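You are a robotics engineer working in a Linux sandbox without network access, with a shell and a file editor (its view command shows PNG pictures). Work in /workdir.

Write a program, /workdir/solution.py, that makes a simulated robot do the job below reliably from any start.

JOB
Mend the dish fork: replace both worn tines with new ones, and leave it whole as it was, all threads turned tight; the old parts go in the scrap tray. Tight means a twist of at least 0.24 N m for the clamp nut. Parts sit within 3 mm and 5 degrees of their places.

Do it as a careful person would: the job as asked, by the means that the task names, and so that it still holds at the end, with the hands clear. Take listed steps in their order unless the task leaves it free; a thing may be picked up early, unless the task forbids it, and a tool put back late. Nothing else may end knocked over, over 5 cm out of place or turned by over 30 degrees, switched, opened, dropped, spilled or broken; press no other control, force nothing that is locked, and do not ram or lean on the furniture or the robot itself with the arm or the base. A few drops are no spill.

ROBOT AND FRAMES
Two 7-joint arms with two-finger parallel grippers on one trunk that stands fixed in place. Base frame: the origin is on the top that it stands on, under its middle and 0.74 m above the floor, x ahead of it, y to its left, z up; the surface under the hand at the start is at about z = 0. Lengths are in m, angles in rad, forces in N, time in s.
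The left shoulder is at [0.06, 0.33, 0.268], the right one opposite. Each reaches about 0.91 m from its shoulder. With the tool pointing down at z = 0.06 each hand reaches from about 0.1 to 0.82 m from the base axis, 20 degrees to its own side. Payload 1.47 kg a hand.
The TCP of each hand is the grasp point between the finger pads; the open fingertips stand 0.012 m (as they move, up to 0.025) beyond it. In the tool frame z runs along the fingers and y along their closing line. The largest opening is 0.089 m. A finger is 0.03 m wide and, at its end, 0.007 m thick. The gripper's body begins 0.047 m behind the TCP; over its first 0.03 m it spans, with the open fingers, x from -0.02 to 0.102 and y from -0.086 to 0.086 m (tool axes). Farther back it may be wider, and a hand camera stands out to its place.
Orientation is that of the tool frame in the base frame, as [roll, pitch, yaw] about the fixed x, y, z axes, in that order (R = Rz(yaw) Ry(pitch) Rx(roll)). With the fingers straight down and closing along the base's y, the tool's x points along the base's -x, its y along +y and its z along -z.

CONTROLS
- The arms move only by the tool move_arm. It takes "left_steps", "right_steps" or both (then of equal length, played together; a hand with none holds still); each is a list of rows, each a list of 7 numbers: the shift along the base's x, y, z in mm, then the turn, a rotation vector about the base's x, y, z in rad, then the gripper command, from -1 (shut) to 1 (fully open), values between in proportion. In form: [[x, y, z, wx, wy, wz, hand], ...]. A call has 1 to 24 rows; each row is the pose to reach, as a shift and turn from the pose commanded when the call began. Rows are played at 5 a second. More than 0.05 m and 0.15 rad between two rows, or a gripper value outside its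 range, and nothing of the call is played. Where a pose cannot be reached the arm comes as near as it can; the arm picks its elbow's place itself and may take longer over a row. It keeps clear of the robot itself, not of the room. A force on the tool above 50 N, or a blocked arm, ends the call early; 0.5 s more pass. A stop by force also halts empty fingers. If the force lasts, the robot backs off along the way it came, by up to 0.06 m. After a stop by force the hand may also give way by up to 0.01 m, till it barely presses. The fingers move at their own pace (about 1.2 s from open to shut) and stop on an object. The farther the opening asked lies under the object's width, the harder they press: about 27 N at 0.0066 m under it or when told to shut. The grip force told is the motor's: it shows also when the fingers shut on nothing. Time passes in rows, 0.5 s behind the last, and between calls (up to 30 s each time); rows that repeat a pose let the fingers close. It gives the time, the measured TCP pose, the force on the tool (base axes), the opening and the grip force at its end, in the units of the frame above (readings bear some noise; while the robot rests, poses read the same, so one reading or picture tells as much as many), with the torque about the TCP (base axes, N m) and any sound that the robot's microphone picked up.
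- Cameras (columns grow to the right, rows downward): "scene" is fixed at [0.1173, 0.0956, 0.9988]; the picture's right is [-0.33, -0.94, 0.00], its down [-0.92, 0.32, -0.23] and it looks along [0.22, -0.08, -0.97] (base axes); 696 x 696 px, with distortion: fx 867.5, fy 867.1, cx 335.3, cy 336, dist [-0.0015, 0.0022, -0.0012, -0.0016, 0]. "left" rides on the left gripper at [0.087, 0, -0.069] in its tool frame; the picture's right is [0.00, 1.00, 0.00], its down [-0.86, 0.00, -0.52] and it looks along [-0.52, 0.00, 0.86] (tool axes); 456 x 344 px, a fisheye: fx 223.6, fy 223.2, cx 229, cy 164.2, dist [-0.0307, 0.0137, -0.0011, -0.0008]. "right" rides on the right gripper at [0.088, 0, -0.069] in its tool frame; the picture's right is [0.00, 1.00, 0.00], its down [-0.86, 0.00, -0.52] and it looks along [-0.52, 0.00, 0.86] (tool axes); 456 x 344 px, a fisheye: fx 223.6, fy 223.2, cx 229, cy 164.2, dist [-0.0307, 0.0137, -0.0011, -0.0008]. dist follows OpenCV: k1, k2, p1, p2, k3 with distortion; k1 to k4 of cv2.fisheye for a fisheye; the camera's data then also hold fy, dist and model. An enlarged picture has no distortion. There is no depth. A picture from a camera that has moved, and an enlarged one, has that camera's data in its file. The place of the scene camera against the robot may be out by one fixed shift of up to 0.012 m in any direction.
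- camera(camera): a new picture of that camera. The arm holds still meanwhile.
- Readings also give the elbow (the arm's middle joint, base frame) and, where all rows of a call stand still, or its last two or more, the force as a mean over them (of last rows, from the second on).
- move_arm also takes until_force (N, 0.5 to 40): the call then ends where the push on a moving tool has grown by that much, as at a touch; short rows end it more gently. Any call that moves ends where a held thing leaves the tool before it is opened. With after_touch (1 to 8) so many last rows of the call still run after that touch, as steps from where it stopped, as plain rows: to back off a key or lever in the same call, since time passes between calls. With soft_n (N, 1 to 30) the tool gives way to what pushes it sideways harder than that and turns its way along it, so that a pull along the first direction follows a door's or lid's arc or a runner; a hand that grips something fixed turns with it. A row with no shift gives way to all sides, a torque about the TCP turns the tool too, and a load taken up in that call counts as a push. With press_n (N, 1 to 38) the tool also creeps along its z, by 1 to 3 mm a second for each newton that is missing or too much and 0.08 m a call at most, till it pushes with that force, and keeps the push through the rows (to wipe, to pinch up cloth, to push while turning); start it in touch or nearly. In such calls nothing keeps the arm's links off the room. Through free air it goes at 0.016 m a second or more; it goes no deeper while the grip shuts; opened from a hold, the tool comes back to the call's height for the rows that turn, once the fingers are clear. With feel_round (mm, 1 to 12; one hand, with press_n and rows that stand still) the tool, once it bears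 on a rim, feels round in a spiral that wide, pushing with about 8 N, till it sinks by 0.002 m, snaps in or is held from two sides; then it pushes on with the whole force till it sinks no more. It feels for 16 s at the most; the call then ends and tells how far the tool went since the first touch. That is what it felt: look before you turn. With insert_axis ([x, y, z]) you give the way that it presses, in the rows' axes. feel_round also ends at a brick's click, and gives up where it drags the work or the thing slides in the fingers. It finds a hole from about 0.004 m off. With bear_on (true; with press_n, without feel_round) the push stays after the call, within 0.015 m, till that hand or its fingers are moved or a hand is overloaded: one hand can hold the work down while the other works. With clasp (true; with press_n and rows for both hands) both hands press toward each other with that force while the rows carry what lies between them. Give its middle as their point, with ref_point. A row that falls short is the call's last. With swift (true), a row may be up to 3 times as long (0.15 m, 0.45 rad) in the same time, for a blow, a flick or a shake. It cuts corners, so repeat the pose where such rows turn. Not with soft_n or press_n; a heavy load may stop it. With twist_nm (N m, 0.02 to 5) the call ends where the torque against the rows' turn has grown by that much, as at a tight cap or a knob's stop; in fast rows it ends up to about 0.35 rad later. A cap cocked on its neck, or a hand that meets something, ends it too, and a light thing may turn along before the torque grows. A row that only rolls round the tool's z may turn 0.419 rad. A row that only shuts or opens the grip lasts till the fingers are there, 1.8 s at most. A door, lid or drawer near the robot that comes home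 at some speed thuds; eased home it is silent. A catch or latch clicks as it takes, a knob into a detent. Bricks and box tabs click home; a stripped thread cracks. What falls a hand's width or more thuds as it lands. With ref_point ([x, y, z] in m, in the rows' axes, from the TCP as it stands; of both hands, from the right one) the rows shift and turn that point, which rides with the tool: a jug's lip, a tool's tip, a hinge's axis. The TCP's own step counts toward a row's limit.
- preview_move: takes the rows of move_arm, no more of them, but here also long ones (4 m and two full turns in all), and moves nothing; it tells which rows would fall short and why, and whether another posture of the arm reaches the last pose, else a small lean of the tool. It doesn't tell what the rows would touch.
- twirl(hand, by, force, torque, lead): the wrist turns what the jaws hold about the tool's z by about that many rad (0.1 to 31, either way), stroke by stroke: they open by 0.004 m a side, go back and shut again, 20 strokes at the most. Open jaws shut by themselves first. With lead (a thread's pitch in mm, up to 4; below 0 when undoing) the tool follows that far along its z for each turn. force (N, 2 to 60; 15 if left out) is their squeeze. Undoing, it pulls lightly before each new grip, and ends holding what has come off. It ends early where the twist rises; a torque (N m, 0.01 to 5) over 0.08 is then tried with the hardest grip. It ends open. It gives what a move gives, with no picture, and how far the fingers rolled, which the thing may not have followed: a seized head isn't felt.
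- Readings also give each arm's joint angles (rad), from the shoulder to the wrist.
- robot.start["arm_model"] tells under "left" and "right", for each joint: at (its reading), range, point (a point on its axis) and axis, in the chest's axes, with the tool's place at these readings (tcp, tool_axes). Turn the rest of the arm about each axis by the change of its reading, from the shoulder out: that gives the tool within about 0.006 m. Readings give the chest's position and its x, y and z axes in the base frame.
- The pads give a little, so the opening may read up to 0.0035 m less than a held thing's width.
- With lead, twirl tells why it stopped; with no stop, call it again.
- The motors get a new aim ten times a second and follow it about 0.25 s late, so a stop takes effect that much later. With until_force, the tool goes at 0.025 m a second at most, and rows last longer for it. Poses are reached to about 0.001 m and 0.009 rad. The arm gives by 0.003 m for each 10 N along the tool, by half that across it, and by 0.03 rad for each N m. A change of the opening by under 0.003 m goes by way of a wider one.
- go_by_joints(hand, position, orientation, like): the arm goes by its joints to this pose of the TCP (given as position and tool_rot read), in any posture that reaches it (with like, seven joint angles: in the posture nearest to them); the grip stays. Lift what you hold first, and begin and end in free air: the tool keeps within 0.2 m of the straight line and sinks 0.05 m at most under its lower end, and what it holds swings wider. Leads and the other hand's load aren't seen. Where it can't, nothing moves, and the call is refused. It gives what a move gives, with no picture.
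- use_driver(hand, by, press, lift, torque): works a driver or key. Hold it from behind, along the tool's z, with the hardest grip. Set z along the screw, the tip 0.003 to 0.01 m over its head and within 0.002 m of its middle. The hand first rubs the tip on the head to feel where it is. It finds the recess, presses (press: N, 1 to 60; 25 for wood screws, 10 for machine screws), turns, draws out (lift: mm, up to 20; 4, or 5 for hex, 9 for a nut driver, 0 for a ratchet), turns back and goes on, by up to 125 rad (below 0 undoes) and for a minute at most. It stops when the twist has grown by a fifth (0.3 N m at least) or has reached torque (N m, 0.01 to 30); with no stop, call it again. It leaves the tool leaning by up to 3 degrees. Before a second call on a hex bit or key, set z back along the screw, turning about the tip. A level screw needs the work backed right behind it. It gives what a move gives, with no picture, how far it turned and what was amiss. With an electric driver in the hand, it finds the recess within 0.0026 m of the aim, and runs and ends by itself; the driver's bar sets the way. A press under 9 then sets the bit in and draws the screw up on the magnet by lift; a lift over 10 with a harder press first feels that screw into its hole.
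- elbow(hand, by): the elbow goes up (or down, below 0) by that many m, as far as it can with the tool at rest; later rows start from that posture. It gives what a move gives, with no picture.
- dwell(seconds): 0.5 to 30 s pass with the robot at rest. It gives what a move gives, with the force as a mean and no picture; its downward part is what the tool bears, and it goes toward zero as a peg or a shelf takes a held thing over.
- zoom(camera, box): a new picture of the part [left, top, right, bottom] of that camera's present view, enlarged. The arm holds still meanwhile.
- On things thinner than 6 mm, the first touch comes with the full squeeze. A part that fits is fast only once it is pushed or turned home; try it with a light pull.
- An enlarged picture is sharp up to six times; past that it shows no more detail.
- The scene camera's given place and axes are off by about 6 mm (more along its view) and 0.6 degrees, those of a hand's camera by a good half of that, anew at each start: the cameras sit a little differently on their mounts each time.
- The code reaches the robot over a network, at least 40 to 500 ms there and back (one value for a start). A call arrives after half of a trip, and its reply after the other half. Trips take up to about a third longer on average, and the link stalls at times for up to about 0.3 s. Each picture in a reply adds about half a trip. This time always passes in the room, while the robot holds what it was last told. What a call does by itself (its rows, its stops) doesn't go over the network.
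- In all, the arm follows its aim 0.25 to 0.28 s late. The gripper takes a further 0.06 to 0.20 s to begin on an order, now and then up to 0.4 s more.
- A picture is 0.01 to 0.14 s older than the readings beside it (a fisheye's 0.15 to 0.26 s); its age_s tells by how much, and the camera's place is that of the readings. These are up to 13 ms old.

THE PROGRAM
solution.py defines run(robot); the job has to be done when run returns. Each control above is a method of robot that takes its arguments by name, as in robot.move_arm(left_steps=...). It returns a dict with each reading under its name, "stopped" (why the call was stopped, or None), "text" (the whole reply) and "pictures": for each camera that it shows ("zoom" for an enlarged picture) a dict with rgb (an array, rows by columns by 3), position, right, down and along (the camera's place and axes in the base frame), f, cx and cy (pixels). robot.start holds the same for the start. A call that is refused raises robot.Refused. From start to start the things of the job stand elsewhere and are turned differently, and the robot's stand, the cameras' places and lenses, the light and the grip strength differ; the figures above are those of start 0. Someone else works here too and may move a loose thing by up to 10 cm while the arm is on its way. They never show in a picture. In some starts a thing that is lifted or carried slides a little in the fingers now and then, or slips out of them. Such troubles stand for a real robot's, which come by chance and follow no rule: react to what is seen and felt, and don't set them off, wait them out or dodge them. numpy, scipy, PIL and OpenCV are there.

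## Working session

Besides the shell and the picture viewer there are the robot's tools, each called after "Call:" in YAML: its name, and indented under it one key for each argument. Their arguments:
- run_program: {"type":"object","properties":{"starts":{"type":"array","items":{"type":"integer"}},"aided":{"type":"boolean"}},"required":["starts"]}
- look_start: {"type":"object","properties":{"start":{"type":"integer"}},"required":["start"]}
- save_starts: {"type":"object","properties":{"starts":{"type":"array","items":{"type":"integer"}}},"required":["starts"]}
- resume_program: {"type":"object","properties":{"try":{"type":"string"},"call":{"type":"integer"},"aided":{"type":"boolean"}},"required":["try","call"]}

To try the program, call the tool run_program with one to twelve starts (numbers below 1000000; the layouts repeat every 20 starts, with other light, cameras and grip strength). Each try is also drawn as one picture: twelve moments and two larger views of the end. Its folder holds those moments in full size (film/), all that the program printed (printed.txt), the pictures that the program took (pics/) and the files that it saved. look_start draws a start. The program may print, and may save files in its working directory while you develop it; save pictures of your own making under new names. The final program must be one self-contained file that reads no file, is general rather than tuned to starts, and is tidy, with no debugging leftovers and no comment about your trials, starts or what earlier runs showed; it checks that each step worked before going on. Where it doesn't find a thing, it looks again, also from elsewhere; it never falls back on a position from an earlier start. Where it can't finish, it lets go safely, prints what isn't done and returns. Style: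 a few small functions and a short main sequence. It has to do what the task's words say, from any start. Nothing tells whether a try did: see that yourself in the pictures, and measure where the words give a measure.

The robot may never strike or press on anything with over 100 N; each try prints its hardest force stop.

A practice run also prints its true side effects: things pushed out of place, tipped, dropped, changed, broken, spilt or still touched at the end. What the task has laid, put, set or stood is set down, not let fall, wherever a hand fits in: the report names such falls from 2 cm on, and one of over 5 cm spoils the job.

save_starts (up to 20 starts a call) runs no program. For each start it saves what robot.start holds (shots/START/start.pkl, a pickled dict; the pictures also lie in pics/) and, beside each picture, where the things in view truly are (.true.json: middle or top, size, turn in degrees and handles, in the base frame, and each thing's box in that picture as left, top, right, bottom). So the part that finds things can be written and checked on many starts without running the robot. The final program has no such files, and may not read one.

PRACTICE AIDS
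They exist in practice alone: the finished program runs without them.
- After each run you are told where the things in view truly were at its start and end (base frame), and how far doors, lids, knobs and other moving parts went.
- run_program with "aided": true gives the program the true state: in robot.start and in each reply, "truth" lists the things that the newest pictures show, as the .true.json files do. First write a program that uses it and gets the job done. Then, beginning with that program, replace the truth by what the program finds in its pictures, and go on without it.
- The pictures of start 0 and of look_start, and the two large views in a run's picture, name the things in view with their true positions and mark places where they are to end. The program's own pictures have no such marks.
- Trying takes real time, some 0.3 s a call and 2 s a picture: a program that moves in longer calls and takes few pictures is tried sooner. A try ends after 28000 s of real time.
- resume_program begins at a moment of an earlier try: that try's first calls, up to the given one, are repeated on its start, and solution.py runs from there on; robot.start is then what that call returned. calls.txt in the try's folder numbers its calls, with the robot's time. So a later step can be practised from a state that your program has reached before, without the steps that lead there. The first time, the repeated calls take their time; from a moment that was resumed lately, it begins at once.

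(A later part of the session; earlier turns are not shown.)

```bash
            raise Trouble(f"the {part.name} stopped {short:.0f} mm short of its place")
        part.pose = goal
        self.release(part)

    def free_place(self, part, grasp):
        """A clear spot of table near the fork, where the part can be set down and taken again."""
        cell, centre = 4.0, self.fork[:2, 3]
        layers = [view.colours(centre, 440, 0, cell) for view in self.overview]
        points = layers[0][1]
        near_known = clearance(points.reshape(-1, 3), [(self.fork, [box(-100, 200, -72, 72, 0, 9)])] + [
            (other.pose, [other.shape.outer]) for other in self.parts]).reshape(points.shape[:2]) < 20
        clear = np.any([masks["table"] for masks, _ in layers], 0) | near_known
        room = cell * cv2.distanceTransform(np.pad(clear, 1).astype(np.uint8), cv2.DIST_L2, 5)[1:-1, 1:-1]
        outline = box_points(part.shape.outer * [1, 1, 0], 15.0)
        options = []
        for x, y in grid(np.arange(-300, 301, 20), np.arange(-300, 301, 20)):
            goal = pose(centre[0] + x, centre[1] + y, 0, heading(self.fork))
            rows, cols = np.clip((apply(goal, outline)[:, :2] - points[0, 0, :2]) / cell, 0, len(room) - 1).astype(int).T
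            if room[rows, cols].min() > 25:
                options.append((np.hypot(x, y) - 2.5 * min(room[rows, cols].min(), 95), goal))
        things = [(self.fork, STAND)] + [(other.pose, [other.shape.outer]) for other in self.parts if other is not part]
        for _, goal in sorted(options, key=lambda option: option[0]):
            if clearance(apply(goal, outline + [0, 0, 3]), things).min() > 38 and self.room_for(goal @ grasp, part):
                return goal
        raise Trouble(f"no room to set down the {part.name}")

    def set_aside(self, part):
        if self.hand.held is not part:
            self.pick(part)
        self.place(part, self.free_place(part, inv(part.in_hand)), 6)

    def scrap(self, part, tray, side):
        self.pick(part)
        goals = [tray.pose @ pose(0, 20 * side, 4, yaw) @ pose(-TINE_BOX[:, 0].mean()) for yaw in (0, np.pi)]
        goal = max(goals, key=lambda goal: np.hypot(*((goal @ inv(part.in_hand))[:2, 3] - self.hand.shoulder)))
        self.hand.travel(self.tool_for(part, at_height(goal, 110)))
        if not self.inspect(tray, (12, 12, 0, 0, 0, 0.07)):
            raise Trouble("tray")
        goals = [tray.pose @ pose(0, 20 * side, 4, yaw) @ pose(-TINE_BOX[:, 0].mean()) for yaw in (0, np.pi)]
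        self.place(part, min(goals, key=lambda other: apart(other, goal)), 34)

    def fit(self, part, goal, entry):
        self.pick(part)
        self.place(part, goal, entry)
        self.inspect(part, (3, 3, 0, 0, 0, 0.06))
        print(part.name, off_place(part, goal))

    def undo_nut(self, nut):
        hand = self.hand
        tool = nut.pose @ self.choose_grasp(nut)
        hand.travel(pose(z=20) @ tool, nut.opening)
        hand.settle(tool)
        for attempt in range(4):
            if "come off" in hand.twirl(-4.9, **({"torque": 1.0} if attempt == 0 else {})):
                hand.asked, hand.held = 0, nut
                nut.in_hand = inv(nut.grasps[0])
                hand.rise(hand.aim[2, 3] + 15, stride=5)
                return
        raise Trouble("the nut did not come off")

    def tighten_nut(self, nut):
        hand, goal = self.hand, self.fork @ pose(z=NUT_Z)
        self.pick(nut)
        hand.travel(self.tool_for(nut, at_height(goal, STUD_TOP + 14)))
        self.measure_held(nut)
        tool = self.tool_for(nut, goal)
        hand.settle(pose(z=STUD_TOP + 2 - NUT_Z) @ tool, nut.in_hand[:3, 3])
        hand.lower(tool[2, 3], stride=1)
        print("nut rests at", hand.tool[2, 3] - tool[2, 3])
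        hand.held = None
        for _ in range(4):
            stopped = hand.twirl(4.9, torque=TWIST)
            print(stopped, hand.tool[2, 3] - tool[2, 3])
            if stopped:
                break
        nut.pose = goal
        hand.rise(hand.aim[2, 3] + HOVER, stride=15)
        self.inspect(nut, (1, 1, 8, 0, 0, np.pi / 12))
        print("nut", off_place(nut, goal))


def solve_mount(views, guesses, shape):
    """The fork's pose and the camera's mounting that fit all views at once."""
    hand = views[0].hand
    rows = np.vstack([np.hstack([view.given[:3, :3], -np.eye(3)[:, :2]]) for view in views])
    fit = np.linalg.lstsq(rows, -np.concatenate([guess[:3, 3] for guess in guesses]), rcond=None)[0]
    hand.mount_error = hand.mount_error @ pose(*fit[:3])
    fork = pose(*fit[3:], 0, np.angle(sum(np.exp(1j * heading(guess)) for guess in guesses)))
    return align(views, shape, fork, (1.5, 1.0, 0.7, 0.5), fork, (5, 5, 0, 0, 0, 0.03), mount=True)


def run(robot):
    bench = Bench(robot)
    left, right = bench.hands
    bench.find_fork()
    right.travel(pose(250, -550, 350) @ DOWN, height=350)
    bench.measure_fork()
    fork = bench.fork
    new_poses, tray_pose = bench.survey()
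    seats = [fork @ pose(0, y, SEAT_Z) for y in (-TINE_Y, TINE_Y)]
    hood = Part("hood", HOOD, fork @ pose(z=HOOD_Z), 55, 72, grasp_poses(55, 31, [0], (np.pi / 2, -np.pi / 2)))
    nut = Part("nut", NUT, fork @ pose(z=NUT_Z), 32, 48, grasp_poses(32, 2, [0], np.arange(12) * np.pi / 6 + np.pi / 12))
    plate = Part("clamp plate", PLATE, fork @ pose(z=PLATE_Z), 76, WIDE_OPEN, grasp_poses(76, 1.5, [0], (0, np.pi)))
    worn = [tine("worn tine", WORN_TINE, seat) for seat in seats]
    new = [tine("new tine", NEW_TINE, placed) for placed in new_poses]
    tray = Part("scrap tray", TRAY, tray_pose)
    bench.parts = [hood, *worn, *new, tray]
    bench.set_aside(hood)
    bench.parts += [nut, plate]
    bench.undo_nut(nut)
    bench.set_aside(nut)
    bench.set_aside(plate)
    for part, side in zip(worn, (-1, 1)):
        bench.scrap(part, tray, side)
    new.sort(key=lambda part: abs(apply(inv(fork) @ part.pose, part.shape.middle)[1]))
    for part, seat in zip(new, sorted(seats, key=lambda seat: -apart(seat, new[1].pose))):
        bench.fit(part, seat, PIN_TOP)
    bench.fit(plate, fork @ pose(z=PLATE_Z), STUD_TOP)
    bench.tighten_nut(nut)
    bench.fit(hood, fork @ pose(z=HOOD_Z), 85)
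    left.rise(SURVEY_Z)
EOF
cat > dev/hooks.py <<'EOF'


# ---- development hooks
import time as _time, pickle as _pickle, traceback as _tb
np.set_printoptions(precision=2, suppress=True, linewidth=200)
_N = [0]; _T0 = _time.time(); _STATE = {'t': 0}
def _ps(T): return f"({T[0,3]:.1f},{T[1,3]:.1f},{T[2,3]:.1f} yaw {np.degrees(heading(T)):.1f} tilt {np.degrees(np.arccos(min(1,abs(T[2,2])))):.1f})"
def _name(shape): return next((k for k, v in globals().items() if v is shape), 'FORK')
def _draw(view, shape, placed, solids, tag):
    im = view.picture['rgb'][:, :, ::-1].copy()
    try:
        pts, nn = view.visible(shape, placed, solids)
        e, w = view.edges_near(pts, nn, placed, max(0.5 * view.per_mm(placed), 1.5))
        px = view.pixels(apply(inv(view.camera) @ placed, pts))
        for a, b, c in zip(px, e, w):
            ok = np.hypot(*(a - b)) < 0.45 * view.per_mm(placed) and c > 0.1
            cv2.circle(im, tuple(np.round(a * 16).astype(int).tolist()), 14, (0, 255, 0) if ok else (0, 0, 255), -1, cv2.LINE_AA, 4)
    except Trouble: pass
    cv2.putText(im, tag, (3, im.shape[0] - 6), 0, 0.5, (0, 255, 255), 1)
    return im
def _save(view, shape, guess, pivot, spread, solids, placed, share):
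    _N[0] += 1
    cv2.imwrite(f'fit_{_N[0]:03d}.png', _draw(view, shape, placed, solids, f'{_N[0]} {_name(shape)} {share:.2f}'))
    pic = dict(view.picture); pic['rgb'] = cv2.imencode('.png', pic['rgb'])[1]
    _pickle.dump(dict(picture=pic, gripper=view.gripper, mount_error=view.hand.mount_error, table=view.hand.table, shape=_name(shape), guess=guess, pivot=pivot, spread=spread, solids=list(solids), placed=placed, share=share, held=getattr(view.hand.held, 'name', None)), open(f'fit_{_N[0]:03d}.pkl', 'wb'))
_locate = locate
def locate(view, shape, guess, pivot, spread, solids=(), *a, **k):
    t = _time.process_time(); placed, share = _locate(view, shape, guess, pivot, spread, solids, *a, **k)
    _save(view, shape, guess, pivot, spread, solids, placed, share)
    print(f'  fit {_N[0]} {_name(shape)} {_ps(placed)} share {share:.2f} d {difference(placed, guess) * [1,1,1,57.3,57.3,57.3]} cpu {_time.process_time() - t:.1f}')
    return placed, share
_solve = solve_mount
def solve_mount(views, *a):
    f, s = _solve(views, *a); print('  MOUNT', difference(views[0].hand.mount_error, np.eye(4)) * [1,1,1,1e3,1e3,1e3], 'fork', _ps(f), round(s, 2)); return f, s
_spot = spot
def spot(views, shape, *a):
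    r = _spot(views, shape, *a); print('  spot', _name(shape), [_ps(p @ pose(shape.middle[0])) for p in r]); return r
class _Spy:
    def __init__(s, robot): s._r = robot; s.start = robot.start; s.Refused = robot.Refused; s.n = 0
    def __getattr__(s, name):
        def call(**k):
            r = getattr(s._r, name)(**k); s.n += 1
            if name == 'preview_move': print('    preview', r['text'][:200])
            if 't' in r and name not in ('camera', 'zoom'):
                _STATE['t'] = r['t']; h = k.get('hand') or ('left' if 'left_steps' in k else 'right')
                ex = [l[:170] for l in r['text'].split('\n') if not l.startswith(('left_', 'right_', 'chest', 't:')) and 'joints allow' not in l]
                print(f"    #{s.n} {r['t']:.0f}s {name[:4]} {h[0]} {np.array(r[h+'_position'])*1000} rot {np.round(r[h+'_tool_rot'],3).tolist()} o {r[h+'_opening']*1000:.1f} g {r[h+'_grasp_force']:.0f} F {r[h+'_contact_force']} q2,7 {r[h+'_joint angles'][1]:.1f} {r[h+'_joint angles'][6]:.1f} ez {r[h+'_elbow'][2]:.2f}", {a: b for a, b in k.items() if 'steps' not in a and a != 'hand'} or '', ex or '')
            return r
        return call
def _trace(cls, name):
    f = getattr(cls, name)
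    def g(self, *a, **k):
        print(f'{name} {getattr(a[0], "name", "") if a else ""} [sim {_STATE["t"]:.0f} real {_time.time() - _T0:.0f}]'); return f(self, *a, **k)
    setattr(cls, name, g)
for _n in ('measure_fork', 'survey', 'pick', 'place', 'search', 'undo_nut', 'tighten_nut', 'set_aside', 'scrap', 'fit'):
    if hasattr(Bench, _n): _trace(Bench, _n)
_ti = Trouble.__init__
def _tinit(self, *a): print('TROUBLE', *a); _ti(self, *a)
Trouble.__init__ = _tinit
_run = run
def run(robot):
    try: _run(_Spy(robot))
    except Exception: print(_tb.format_exc())
    print(f'END sim {_STATE["t"]:.0f} real {_time.time() - _T0:.0f}' + ' ' * 1500)
EOF
cat > dev/t1.py <<'EOF'
import sys,pickle,json,time; sys.path.insert(0,'dev')
from main import *
class R: pass
for i in range(20):
    r=R(); r.start=pickle.load(open(f'shots/{i}/start.pkl','rb')); b=Bench(r)
    T=json.load(open(f'shots/{i}/pics/000_scene.true.json'))['things']; h=[t for t in T if t['name']=='fork hood'][0]['centre']
    out=[]; t=time.time()
    for hd in b.hands:
        f=b.glimpse_fork(hd.first_view); out.append(None if f is None else (np.round(f[:2,3]-np.array(h[:2])*1000).tolist(),round(np.degrees(heading(f)))))
    print(i,out,round(time.time()-t,1))
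EOF
python3 dev/t1.py
```

```text
0 [([2.0, 10.0], 89), ([-6.0, 7.0], 89)] 5.2
1 [([-7.0, 3.0], 89), ([-7.0, -2.0], 89)] 4.6
2 [([-3.0, 3.0], 89), ([-2.0, 10.0], 92)] 5.0
3 [([-1.0, 4.0], 89), ([-4.0, 7.0], 89)] 4.9
4 [([-7.0, 8.0], 89), ([3.0, 14.0], 89)] 6.0
5 [([-4.0, 2.0], 89), ([-4.0, 7.0], 89)] 6.2
6 [([7.0, 1.0], 92), ([-4.0, 7.0], 89)] 6.0
7 [([3.0, 9.0], 89), None] 6.1
8 [([-7.0, -3.0], 89), ([-7.0, 28.0], 89)] 5.9
9 [([2.0, 2.0], 89), ([2.0, -7.0], 89)] 5.8
10 [([-4.0, -0.0], 89), ([-2.0, 1.0], 92)] 5.3
11 [([9.0, 3.0], 92), ([2.0, 9.0], 89)] 4.8
12 [([-4.0, 1.0], 89), ([1.0, 4.0], 92)] 4.7
13 [([1.0, 0.0], 92), ([4.0, 3.0], 92)] 4.6
14 [([-2.0, 5.0], 92), None] 4.5
15 [([-7.0, 4.0], 89), ([1.0, 6.0], 92)] 4.8
16 [([-4.0, 8.0], 89), ([-4.0, 7.0], 89)] 4.6
17 [None, ([3.0, 18.0], 89)] 4.5
18 [([4.0, 4.0], 92), ([3.0, 7.0], 92)] 4.6
19 [([-4.0, 10.0], 89), ([-6.0, 1.0], 89)] 4.7
```

```bash
cd /workdir; ls; ls dev runs; wc -l dev/main.py dev/hooks.py; sed -n 1,400p dev/main.py
```

```text
dev
pics
runs
shots
solution.py
start0
tmp
dev:
ba.py
col.py
e1.py
e2.py
e3.py
e4.py
e5.py
e6.py
e7.py
hooks.py
lib0.py
main.py
mont.py
ortho.py
t1.py

runs:
002_start1
003_start0
004_start0
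005_start0
006_start0
007_start0
008_start0
009_start0
010_start0
  873 dev/main.py
   64 dev/hooks.py
  937 total
"""Mend the dish fork: hood, nut and clamp plate off, worn tines to the scrap tray,
new tines onto the pins, then plate, nut and hood back on.

Lengths are in mm and angles in rad; poses are 4x4 matrices in the base frame.
The fork's frame has its origin on the table under the stud and x along the tines.
A part's frame has its origin on its underside; a tine's lies between its two holes.
"""
import itertools

import cv2
import numpy as np
from scipy.optimize import least_squares
from scipy.spatial.transform import Rotation

PITCH = 1.25            # of the stud's thread
TWIST = 0.36            # N m on the clamp nut
SEAT_Z, PLATE_Z, NUT_Z, HOOD_Z = 45.0, 57.0, 67.0, 37.0
PIN_TOP, STUD_TOP, FORK_TOP = 63.5, 80.0, 94.0
TINE_Y = 26.0
WIDE_OPEN = 89.0
HOVER = 60.0            # the hand camera looks at a part from this far over its grasp
TRAVEL_Z = FORK_TOP + 42
SURVEY_Z = 290.0
REACH = (195.0, 680.0)  # of a hand that points down, from its shoulder's axis
DOWN = np.diag([-1.0, 1.0, -1.0, 1.0])
inv = np.linalg.inv


class Trouble(Exception):
    """A step did not come out as it should."""


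# ---------------------------------------------------------------- geometry

def pose(x=0.0, y=0.0, z=0.0, yaw=0.0):
    return offset([x, y, z, 0.0, 0.0, yaw])


def offset(steps):
    """Poses from shifts and rotation vectors (six numbers each)."""
    steps = np.asarray(steps, float)
    frames = np.zeros(steps.shape[:-1] + (4, 4))
    frames[..., :3, :3] = Rotation.from_rotvec(steps[..., 3:]).as_matrix()
    frames[..., :3, 3] = steps[..., :3]
    frames[..., 3, 3] = 1.0
    return frames


def apply(frame, points):
    return np.asarray(points, float) @ frame[:3, :3].T + frame[:3, 3]


def difference(goal, frame):
    """Shift and rotation vector, in base axes, that take frame to goal."""
    turn = Rotation.from_matrix(goal[:3, :3] @ frame[:3, :3].T).as_rotvec()
    return np.r_[goal[:3, 3] - frame[:3, 3], turn]


def stepped(frame, step):
    moved = offset([0, 0, 0, *step[3:]]) @ frame
    moved[:3, 3] = frame[:3, 3] + step[:3]
    return moved


def at_height(frame, z):
    return pose(z=z - frame[2, 3]) @ frame


def heading(frame):
    return np.arctan2(frame[1, 0], frame[0, 0])


def wrap(angle):
    return (angle + np.pi) % (2 * np.pi) - np.pi


def apart(a, b):
    return float(np.hypot(*(a[:2, 3] - b[:2, 3])))


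def grid(*axes):
    return np.stack(np.meshgrid(*axes, indexing="ij"), -1).reshape(-1, len(axes))


def box_points(box, spacing):
    return grid(*[np.linspace(lo, hi, 2 + int((hi - lo) / spacing)) for lo, hi in zip(*box)])


def clearance(points, solids):
    """Distance of each point from the nearest of the (frame, boxes) solids."""
    least = np.full(len(points), np.inf)
    for frame, boxes in solids:
        local = apply(inv(frame), points)
        for lo, hi in boxes:
            outside = np.maximum(np.maximum(lo - local, local - hi), 0)
            least = np.minimum(least, np.linalg.norm(outside, axis=1))
    return least


def hidden(points, eye, boxes):
    """Which points lie behind one of the boxes as seen from eye."""
    rays = eye - points + 1e-9
    blocked = np.zeros(len(points), bool)
    for lo, hi in boxes:
        a, b = (lo + 0.2 - points) / rays, (hi - 0.2 - points) / rays
        enter, leave = np.minimum(a, b).max(1), np.maximum(a, b).min(1)
        blocked |= (leave > enter) & (leave > 0) & (enter < 1)
    return blocked


# ---------------------------------------------------------------- shapes

def box(x0, x1, y0, y1, z0, z1):
    return np.array([[x0, y0, z0], [x1, y1, z1]], float)


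def box_edges(corners, spacing=4.0, lowest=-1.0):
    """Samples of a box's edges: point, tangent and the normals of the two faces."""
    axes, rows = np.eye(3), []
    for a, side_b, side_c in itertools.product(range(3), (0, 1), (0, 1)):
        b, c = (a + 1) % 3, (a + 2) % 3
        rest = corners[side_b, b] * axes[b] + corners[side_c, c] * axes[c]
        for along in np.arange(corners[0, a] + 3, corners[1, a] - 2.9, spacing):
            rows.append(np.r_[rest + along * axes[a], axes[a],
                              (2 * side_b - 1) * axes[b], (2 * side_c - 1) * axes[c]])
    rows = np.array(rows)
    return rows[rows[:, 2] > lowest]


def ring(x, y, z, radius, count=16, lobes=0.0, top=True):
    """Samples of a level ring, plain or with twelve lobes."""
    angle = np.arange(count) * 2 * np.pi / count
    out = np.stack([np.cos(angle), np.sin(angle), 0 * angle], 1)
    ahead = np.stack([-np.sin(angle), np.cos(angle), 0 * angle], 1)
    r = (radius + lobes * np.cos(12 * angle))[:, None]
    tangent = ahead - out * 12 * lobes * np.sin(12 * angle)[:, None] / r
    face = np.tile([0.0, 0.0, 1.0], (count, 1)) if top else out
    return np.hstack([[x, y, z] + r * out, tangent, face, face])


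class Shape:
    """The edges that show in a picture, the boxes that hide some, and the outer box."""

    def __init__(self, edges, boxes, outer, colour, turns):
        self.edges, self.boxes, self.outer = np.vstack(edges), boxes, outer
        self.colour, self.turns = colour, turns
        self.middle = outer.mean(0)


HOOD_BOX = box(-27.4, 27.4, -45.5, 45.5, 0, 55.6)
PLATE_BOX = box(-21, 21, -38, 38, 0, 10)
NUT_BOX = box(-16, 16, -16, 16, 0, 17)
TINE_BOX = box(-22, 200, -10, 10, 0, 17)
TINE_BAR = box(-22, 200, -10, 10, 0, 12)
TINE_LIP = box(190, 200, -10, 10, 0, 17)
TRAY_BOX = box(-135, 135, -60, 60, 0, 30)
TRAY_WALLS = [box(-135, 135, y, y + 4, 0, 30) for y in (-60, 56)] + \
             [box(x, x + 4, -60, 60, 0, 30) for x in (-135, 131)]
BASE_PLATE = box(-99.6, 170, -49.5, 49.5, 0, 5)
TABS = box(-71.6, -48.3, -71.5, 71.5, 0, 5)
BLOCK = box(-33.6, 27.7, -45.3, 45.3, 5, HOOD_Z)
REST = box(142.5, 157.8, -41.8, 41.8, 5, SEAT_Z)
STAND = [BASE_PLATE, TABS, BLOCK, REST, box(-24, 24, -43, 43, 5, SEAT_Z),
         box(-77, -69, -46, 46, 5, FORK_TOP), box(-69, -54, -36, 36, 8, 82),
         box(-54, -27.6, -18, 18, 28, 65), box(-4, 4, -4, 4, 5, STUD_TOP)]

TINE_EDGES = [box_edges(TINE_BAR, 6.0), ring(-12, 0, 12, 3.2, 24), ring(12, 0, 12, 3.2, 24)]
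HOOD = Shape([box_edges(HOOD_BOX)], [HOOD_BOX], HOOD_BOX, "white", 2)
PLATE = Shape([box_edges(PLATE_BOX), ring(0, 0, 10, 4.7)]
              + [ring(x, y, 10, 3.2) for x in (-12, 12) for y in (-TINE_Y, TINE_Y)],
              [PLATE_BOX], PLATE_BOX, "grey", 2)
NUT = Shape([ring(0, 0, 16.5, 15.3, 72, 0.7), ring(0, 0, 0.5, 15.3, 72, 0.7, top=False),
             ring(0, 0, 17, 6.2, 32)], [box(-13, 13, -13, 13, 0, 16)], NUT_BOX, "red", 12)
NEW_TINE = Shape(TINE_EDGES, [TINE_BAR, TINE_LIP], TINE_BOX, "blue", 1)
WORN_TINE = Shape(TINE_EDGES, [TINE_BAR, TINE_LIP], TINE_BOX, "tan", 1)
TRAY = Shape([box_edges(TRAY_BOX, 8.0, lowest=29)], TRAY_WALLS, TRAY_BOX, "red", 2)


def whole_fork():
    """The fork as it stands at first, with its hood and tines on."""
    hood = HOOD_BOX + [0, 0, HOOD_Z]
    tines = [TINE_BAR + [0, y, SEAT_Z] for y in (-TINE_Y, TINE_Y)]
    edges = [box_edges(b, 5.0, lowest=b[1, 2] - 1) for b in (BASE_PLATE, TABS, BLOCK, REST)]
    return Shape(edges + [box_edges(hood, 3.0, lowest=HOOD_Z + 1)], STAND + tines + [hood],
                 box(-100, 170, -72, 72, 0, FORK_TOP), "tan", 1)


def fingertip(opening):
    """How far the fingertips stand beyond the TCP; they swing on 55 mm links."""
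    return float(np.sqrt(55.0 ** 2 - (opening / 2 - 9) ** 2) - 30)


def finger_boxes(opening):
    tip, boxes = fingertip(opening), []
    for thick, near, far in ((7.5, 0, 13), (14, 13, 38), (21, 38, 50), (33, 50, 62), (46, 62, 95)):
        y0, y1 = opening / 2, opening / 2 + thick
        boxes += [box(-15, 15, y0, y1, tip - far, tip - near),
                  box(-15, 15, -y1, -y0, tip - far, tip - near)]
    return boxes + [box(-33, 33, -53, 53, -150, -47)]


def gripper_points(opening):
    boxes = finger_boxes(opening) + [box(70, 114, -17, 17, -100, -60)]
    return np.vstack([box_points(b, 7.0) for b in boxes])


# ---------------------------------------------------------------- seeing

def log_colour(rgb):
    """Red and blue against green, and brightness, on a log scale."""
    light = np.log(rgb.astype(np.float32) + 4)
    return np.dstack([light[..., 0] - light[..., 1], light[..., 2] - light[..., 1], light[..., 1]])


def table_colour(rgb):
    colour = log_colour(rgb)
    green = (colour[..., 0] < -0.18) & (colour[..., 1] < -0.01) & (colour[..., 2] > 4)
    return np.median(colour[green], 0) if green.sum() > 500 else None


def colour_masks(colour):
    """Sorts colours, given against the table's, into those of the things."""
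    red, blue, light = np.moveaxis(colour, -1, 0)
    masks = {"table": (abs(red) < 0.12) & (abs(blue) < 0.09) & (light > -0.6) & (light < 0.3),
             "blue": (blue > 0.28) & (blue + 0.35 * light > 0.22) & (red < 0.3),
             "tan": (red > 0.27) & (red < 0.65) & (blue < -0.07),
             "red": red > 0.7,
             "white": (red > 0.16) & (red < 0.5) & (abs(blue) < 0.09) & (light > 0.2)}
    masks["grey"] = ((red > 0.05) & (red < 0.6) & (blue > -0.12) & (light > -0.55)
                     & ~masks["table"] & ~masks["blue"])
    return masks


def sample(image, pixels):
    pixels = pixels.astype(np.float32)
    return cv2.remap(image, pixels[..., 0], pixels[..., 1], cv2.INTER_LINEAR,
                     borderMode=cv2.BORDER_CONSTANT, borderValue=(np.nan,) * 3)


class View:
    """A picture of a hand's camera, with where that camera and the fingers were."""

    def __init__(self, picture, hand):
        self.picture, self.hand = picture, hand
        self.given = np.eye(4)
        self.given[:3] = np.column_stack([picture["right"], picture["down"], picture["along"],
                                          1000 * np.asarray(picture["position"])])
        self.gripper = (hand.tool, finger_boxes(hand.opening))
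        self.tone = cv2.GaussianBlur(np.sqrt(picture["rgb"].astype(np.float32) / 255), (0, 0), 0.8)

    @property
    def camera(self):
        return self.given @ self.hand.mount_error

    def pixels(self, points):
        """Where points, given in the camera's frame, lie in the picture."""
        p, (x, y, z) = self.picture, np.moveaxis(points, -1, 0)
        if p.get("model") == "fisheye":
            r = np.hypot(x, y) + 1e-9
            angle = np.minimum(np.arctan2(r, z), 1.6)
            scale = angle * np.polyval([*p["dist"][::-1], 1.0], angle ** 2) / r
        else:
            scale = 1 / np.maximum(z, 1.0)
        return np.stack([p["cx"] + p["f"] * x * scale, p["cy"] + p.get("fy", p["f"]) * y * scale], -1)

    def colours(self, centre, radius, z, cell):
        """Colour masks on the level plane z, in square cells (rows along x) around centre."""
        steps = np.arange(-radius, radius + 1, cell)
        points = grid(centre[0] + steps, centre[1] + steps, [z])
        pixels = self.pixels(apply(inv(self.camera), points)).reshape(len(steps), len(steps), 2)
        colour = sample(log_colour(self.picture["rgb"]), pixels) - self.hand.table
        return colour_masks(colour), points.reshape(len(steps), len(steps), 3)

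    def visible(self, shape, placed, solids):
        """The shape's edge samples that this view should show, and their normals in it."""
        eye, edges = apply(inv(placed), self.camera[:3, 3]), shape.edges
        rays = eye - edges[:, :3]
        facing = ((rays * edges[:, 6:9]).sum(1) > 0) | ((rays * edges[:, 9:]).sum(1) > 0)
        edges = edges[facing & ~hidden(edges[:, :3], eye, shape.boxes)]
        for frame, boxes in [self.gripper, *solids]:
            local = inv(frame) @ placed
            edges = edges[~hidden(apply(local, edges[:, :3]), apply(local, eye), boxes)]
        relative = inv(self.camera) @ placed
        pixels = self.pixels(apply(relative, edges[:, :3]))
        tangent = self.pixels(apply(relative, edges[:, :3] + 0.1 * edges[:, 3:6])) - pixels
        normals = tangent[:, ::-1] * [-1, 1] / (np.linalg.norm(tangent, axis=1, keepdims=True) + 1e-9)
        inside = ((pixels > 3) & (pixels < np.array(self.tone.shape[1::-1]) - 4)).all(1)
        if inside.sum() < 20:
            raise Trouble("the thing is out of view")
        return edges[inside, :3], normals[inside]

    def per_mm(self, placed):
        return self.picture["f"] / max(apply(inv(self.camera), placed[:3, 3])[2], 60.0)

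    def edge_scores(self, points, normals, frames, blur):
        """For each of many poses, how much edge the picture has where the shape would."""
        tone = cv2.GaussianBlur(self.tone, (0, 0), blur)
        gx, gy = (cv2.Sobel(tone, -1, i, 1 - i, scale=blur / 8) for i in (1, 0))
        tensor = np.dstack([(gx * gx).sum(2), (gx * gy).sum(2), (gy * gy).sum(2)])
        nx, ny = normals.T
        scores = []
        for batch in np.array_split(inv(self.camera) @ frames, 1 + len(frames) // 2000):
            seen = points @ batch[:, :3, :3].transpose(0, 2, 1) + batch[:, None, :3, 3]
            xx, xy, yy = np.moveaxis(np.nan_to_num(sample(tensor, self.pixels(seen))), -1, 0)
            across = xx * nx * nx + 2 * xy * nx * ny + yy * ny * ny
            strength = np.sqrt(abs(across)) - np.sqrt(abs(xx + yy - across))
            scores.append(np.sqrt(np.clip(strength / 0.03, 0, 1)).mean(1))
        return np.concatenate(scores)

    def edges_near(self, points, normals, placed, reach):
        """The picture's edge across each sample, up to about reach pixels off, and its weight."""
        pixels = self.pixels(apply(inv(self.camera) @ placed, points))
        steps = np.arange(-2 * reach, 2 * reach + 0.1, 0.25)
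        profile = sample(self.tone, pixels[:, None] + steps[:, None] * normals[:, None])
        slope = np.nan_to_num(np.linalg.norm(profile[:, 6:] - profile[:, :-6], axis=2))
        peak = (slope[:, 1:-1] >= slope[:, 2:]) & (slope[:, 1:-1] > slope[:, :-2])
        slope, steps = slope[:, 1:-1] * peak, steps[4:-4]
        best = (slope * np.exp(-(steps / reach) ** 2)).argmax(1)
        strength = slope[np.arange(len(best)), best]
        return pixels + steps[best, None] * normals, np.clip(strength / 0.04 - 0.2, 0, 1)


def spot(views, shape, centre, radius, z):
    """Rough poses of things with the shape's colour and outline on the plane z, best first."""
    cell, size = 3.0, shape.outer[1] - shape.outer[0]
    evidence = 0.0
    for view in views:
        masks, points = view.colours(centre, radius, z + 0.7 * size[2], cell)
        own = masks[shape.colour]
        evidence = evidence + np.where(own, 1.0, np.where(masks["table"], -1.0, 0.0))
    evidence = np.clip(evidence, -1, 1).astype(np.float32)
    steps = cell * np.arange(-int(size.max() / 4), int(size.max() / 4) + 1)
    best, turn = np.full(evidence.shape, -9.0), np.zeros(evidence.shape)
    for yaw in np.arange(0, np.pi, 8 / size.max()):
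        local = abs(apply(pose(yaw=-yaw), grid(steps, steps, [0.0]))[:, :2]) - size[:2] / 2
        beyond = local.max(1).reshape(len(steps), -1)
        inner, around = beyond < 0, (beyond > 1.5) & (beyond < 12)
        kernel = (inner / inner.sum() - around / around.sum()).astype(np.float32)
        score = cv2.filter2D(evidence, -1, kernel, borderType=cv2.BORDER_CONSTANT)
        turn[score > best] = yaw
        best = np.maximum(best, score)
    best[cv2.blur((evidence > 0).astype(np.float32), (5, 5)) < 0.05] -= 0.3
    found = []
    while best.max() > 0.75 and len(found) < 4:
        index = np.unravel_index(best.argmax(), best.shape)
        middle = pose(*points[index][:2], z, turn[index])
        found.append(middle @ pose(-shape.middle[0]))
        best[(abs(apply(inv(middle), points)[..., :2]) < 0.75 * size[:2]).all(-1)] = -9
    return found


def align(views, shape, placed, reaches, pivot, spread, solids=(), mount=False):
    """Draws the shape's edges onto those in the views; gives its pose and the share that agree.

    The pose may change about the frame pivot, on the axes where spread is not zero.
    With mount, the error of the camera's mounting is found along with it.
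    """
    hand, free = views[0].hand, np.flatnonzero(spread)
    scale = np.r_[np.asarray(spread)[free], [4.0] * 3 * mount, [0.008] * 3 * mount]
    start, start_mount, x = placed, hand.mount_error, np.zeros(len(scale))

    def unpack(x):
        step = np.zeros(6)
        step[free] = (x * scale)[:len(free)]
        error = start_mount @ offset((x * scale)[len(free):]) if mount else start_mount
        return pivot @ offset(step) @ inv(pivot) @ start, error

    def misses(x):
        frame, error = unpack(x)
        return np.concatenate([
            ((view.pixels(apply(inv(view.given @ error) @ frame, points)) - edge) * normals).sum(1)
            / view.per_mm(start) for view, points, normals, edge in pairs])

    for reach in reaches:
        pairs, weights = [], []
        for view in views:
            points, normals = view.visible(shape, placed, solids)
            edge, weight = view.edges_near(points, normals, placed, max(reach * view.per_mm(start), 1.5))
            pairs.append((view, points, normals, edge))
            weights.append(weight)
        weight = np.concatenate(weights)
        x = least_squares(lambda x: np.r_[misses(x) * weight, 0.3 * x], x,
                          loss="cauchy", f_scale=reach / 3, max_nfev=8).x
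        placed, hand.mount_error = unpack(x)
    return placed, float(np.mean((abs(misses(x)) < 0.45) & (weight > 0.1)))


def locate(view, shape, guess, pivot, spread, solids=()):
    """Searches the poses within spread of guess; gives the best and the share of edges met."""
    points, normals = view.visible(shape, guess, solids)
    lever = np.percentile(np.linalg.norm(apply(inv(pivot) @ guess, points), axis=1), 80)
    reach = np.array(spread) * [1, 1, 1, lever, lever, lever]
    cell = 1.2
    while np.prod(2 * (reach // cell) + 1) > 12000:
        cell *= 1.1
    counts = (reach // cell).astype(int)
    cells = grid(*[np.arange(-n, n + 1) for n in counts])
    frames = pivot @ offset(cells * cell / [1, 1, 1, lever, lever, lever]) @ inv(pivot) @ guess
    scores = view.edge_scores(points, normals, frames, max(0.5 * cell * view.per_mm(guess), 1.0))
    fits = []
```

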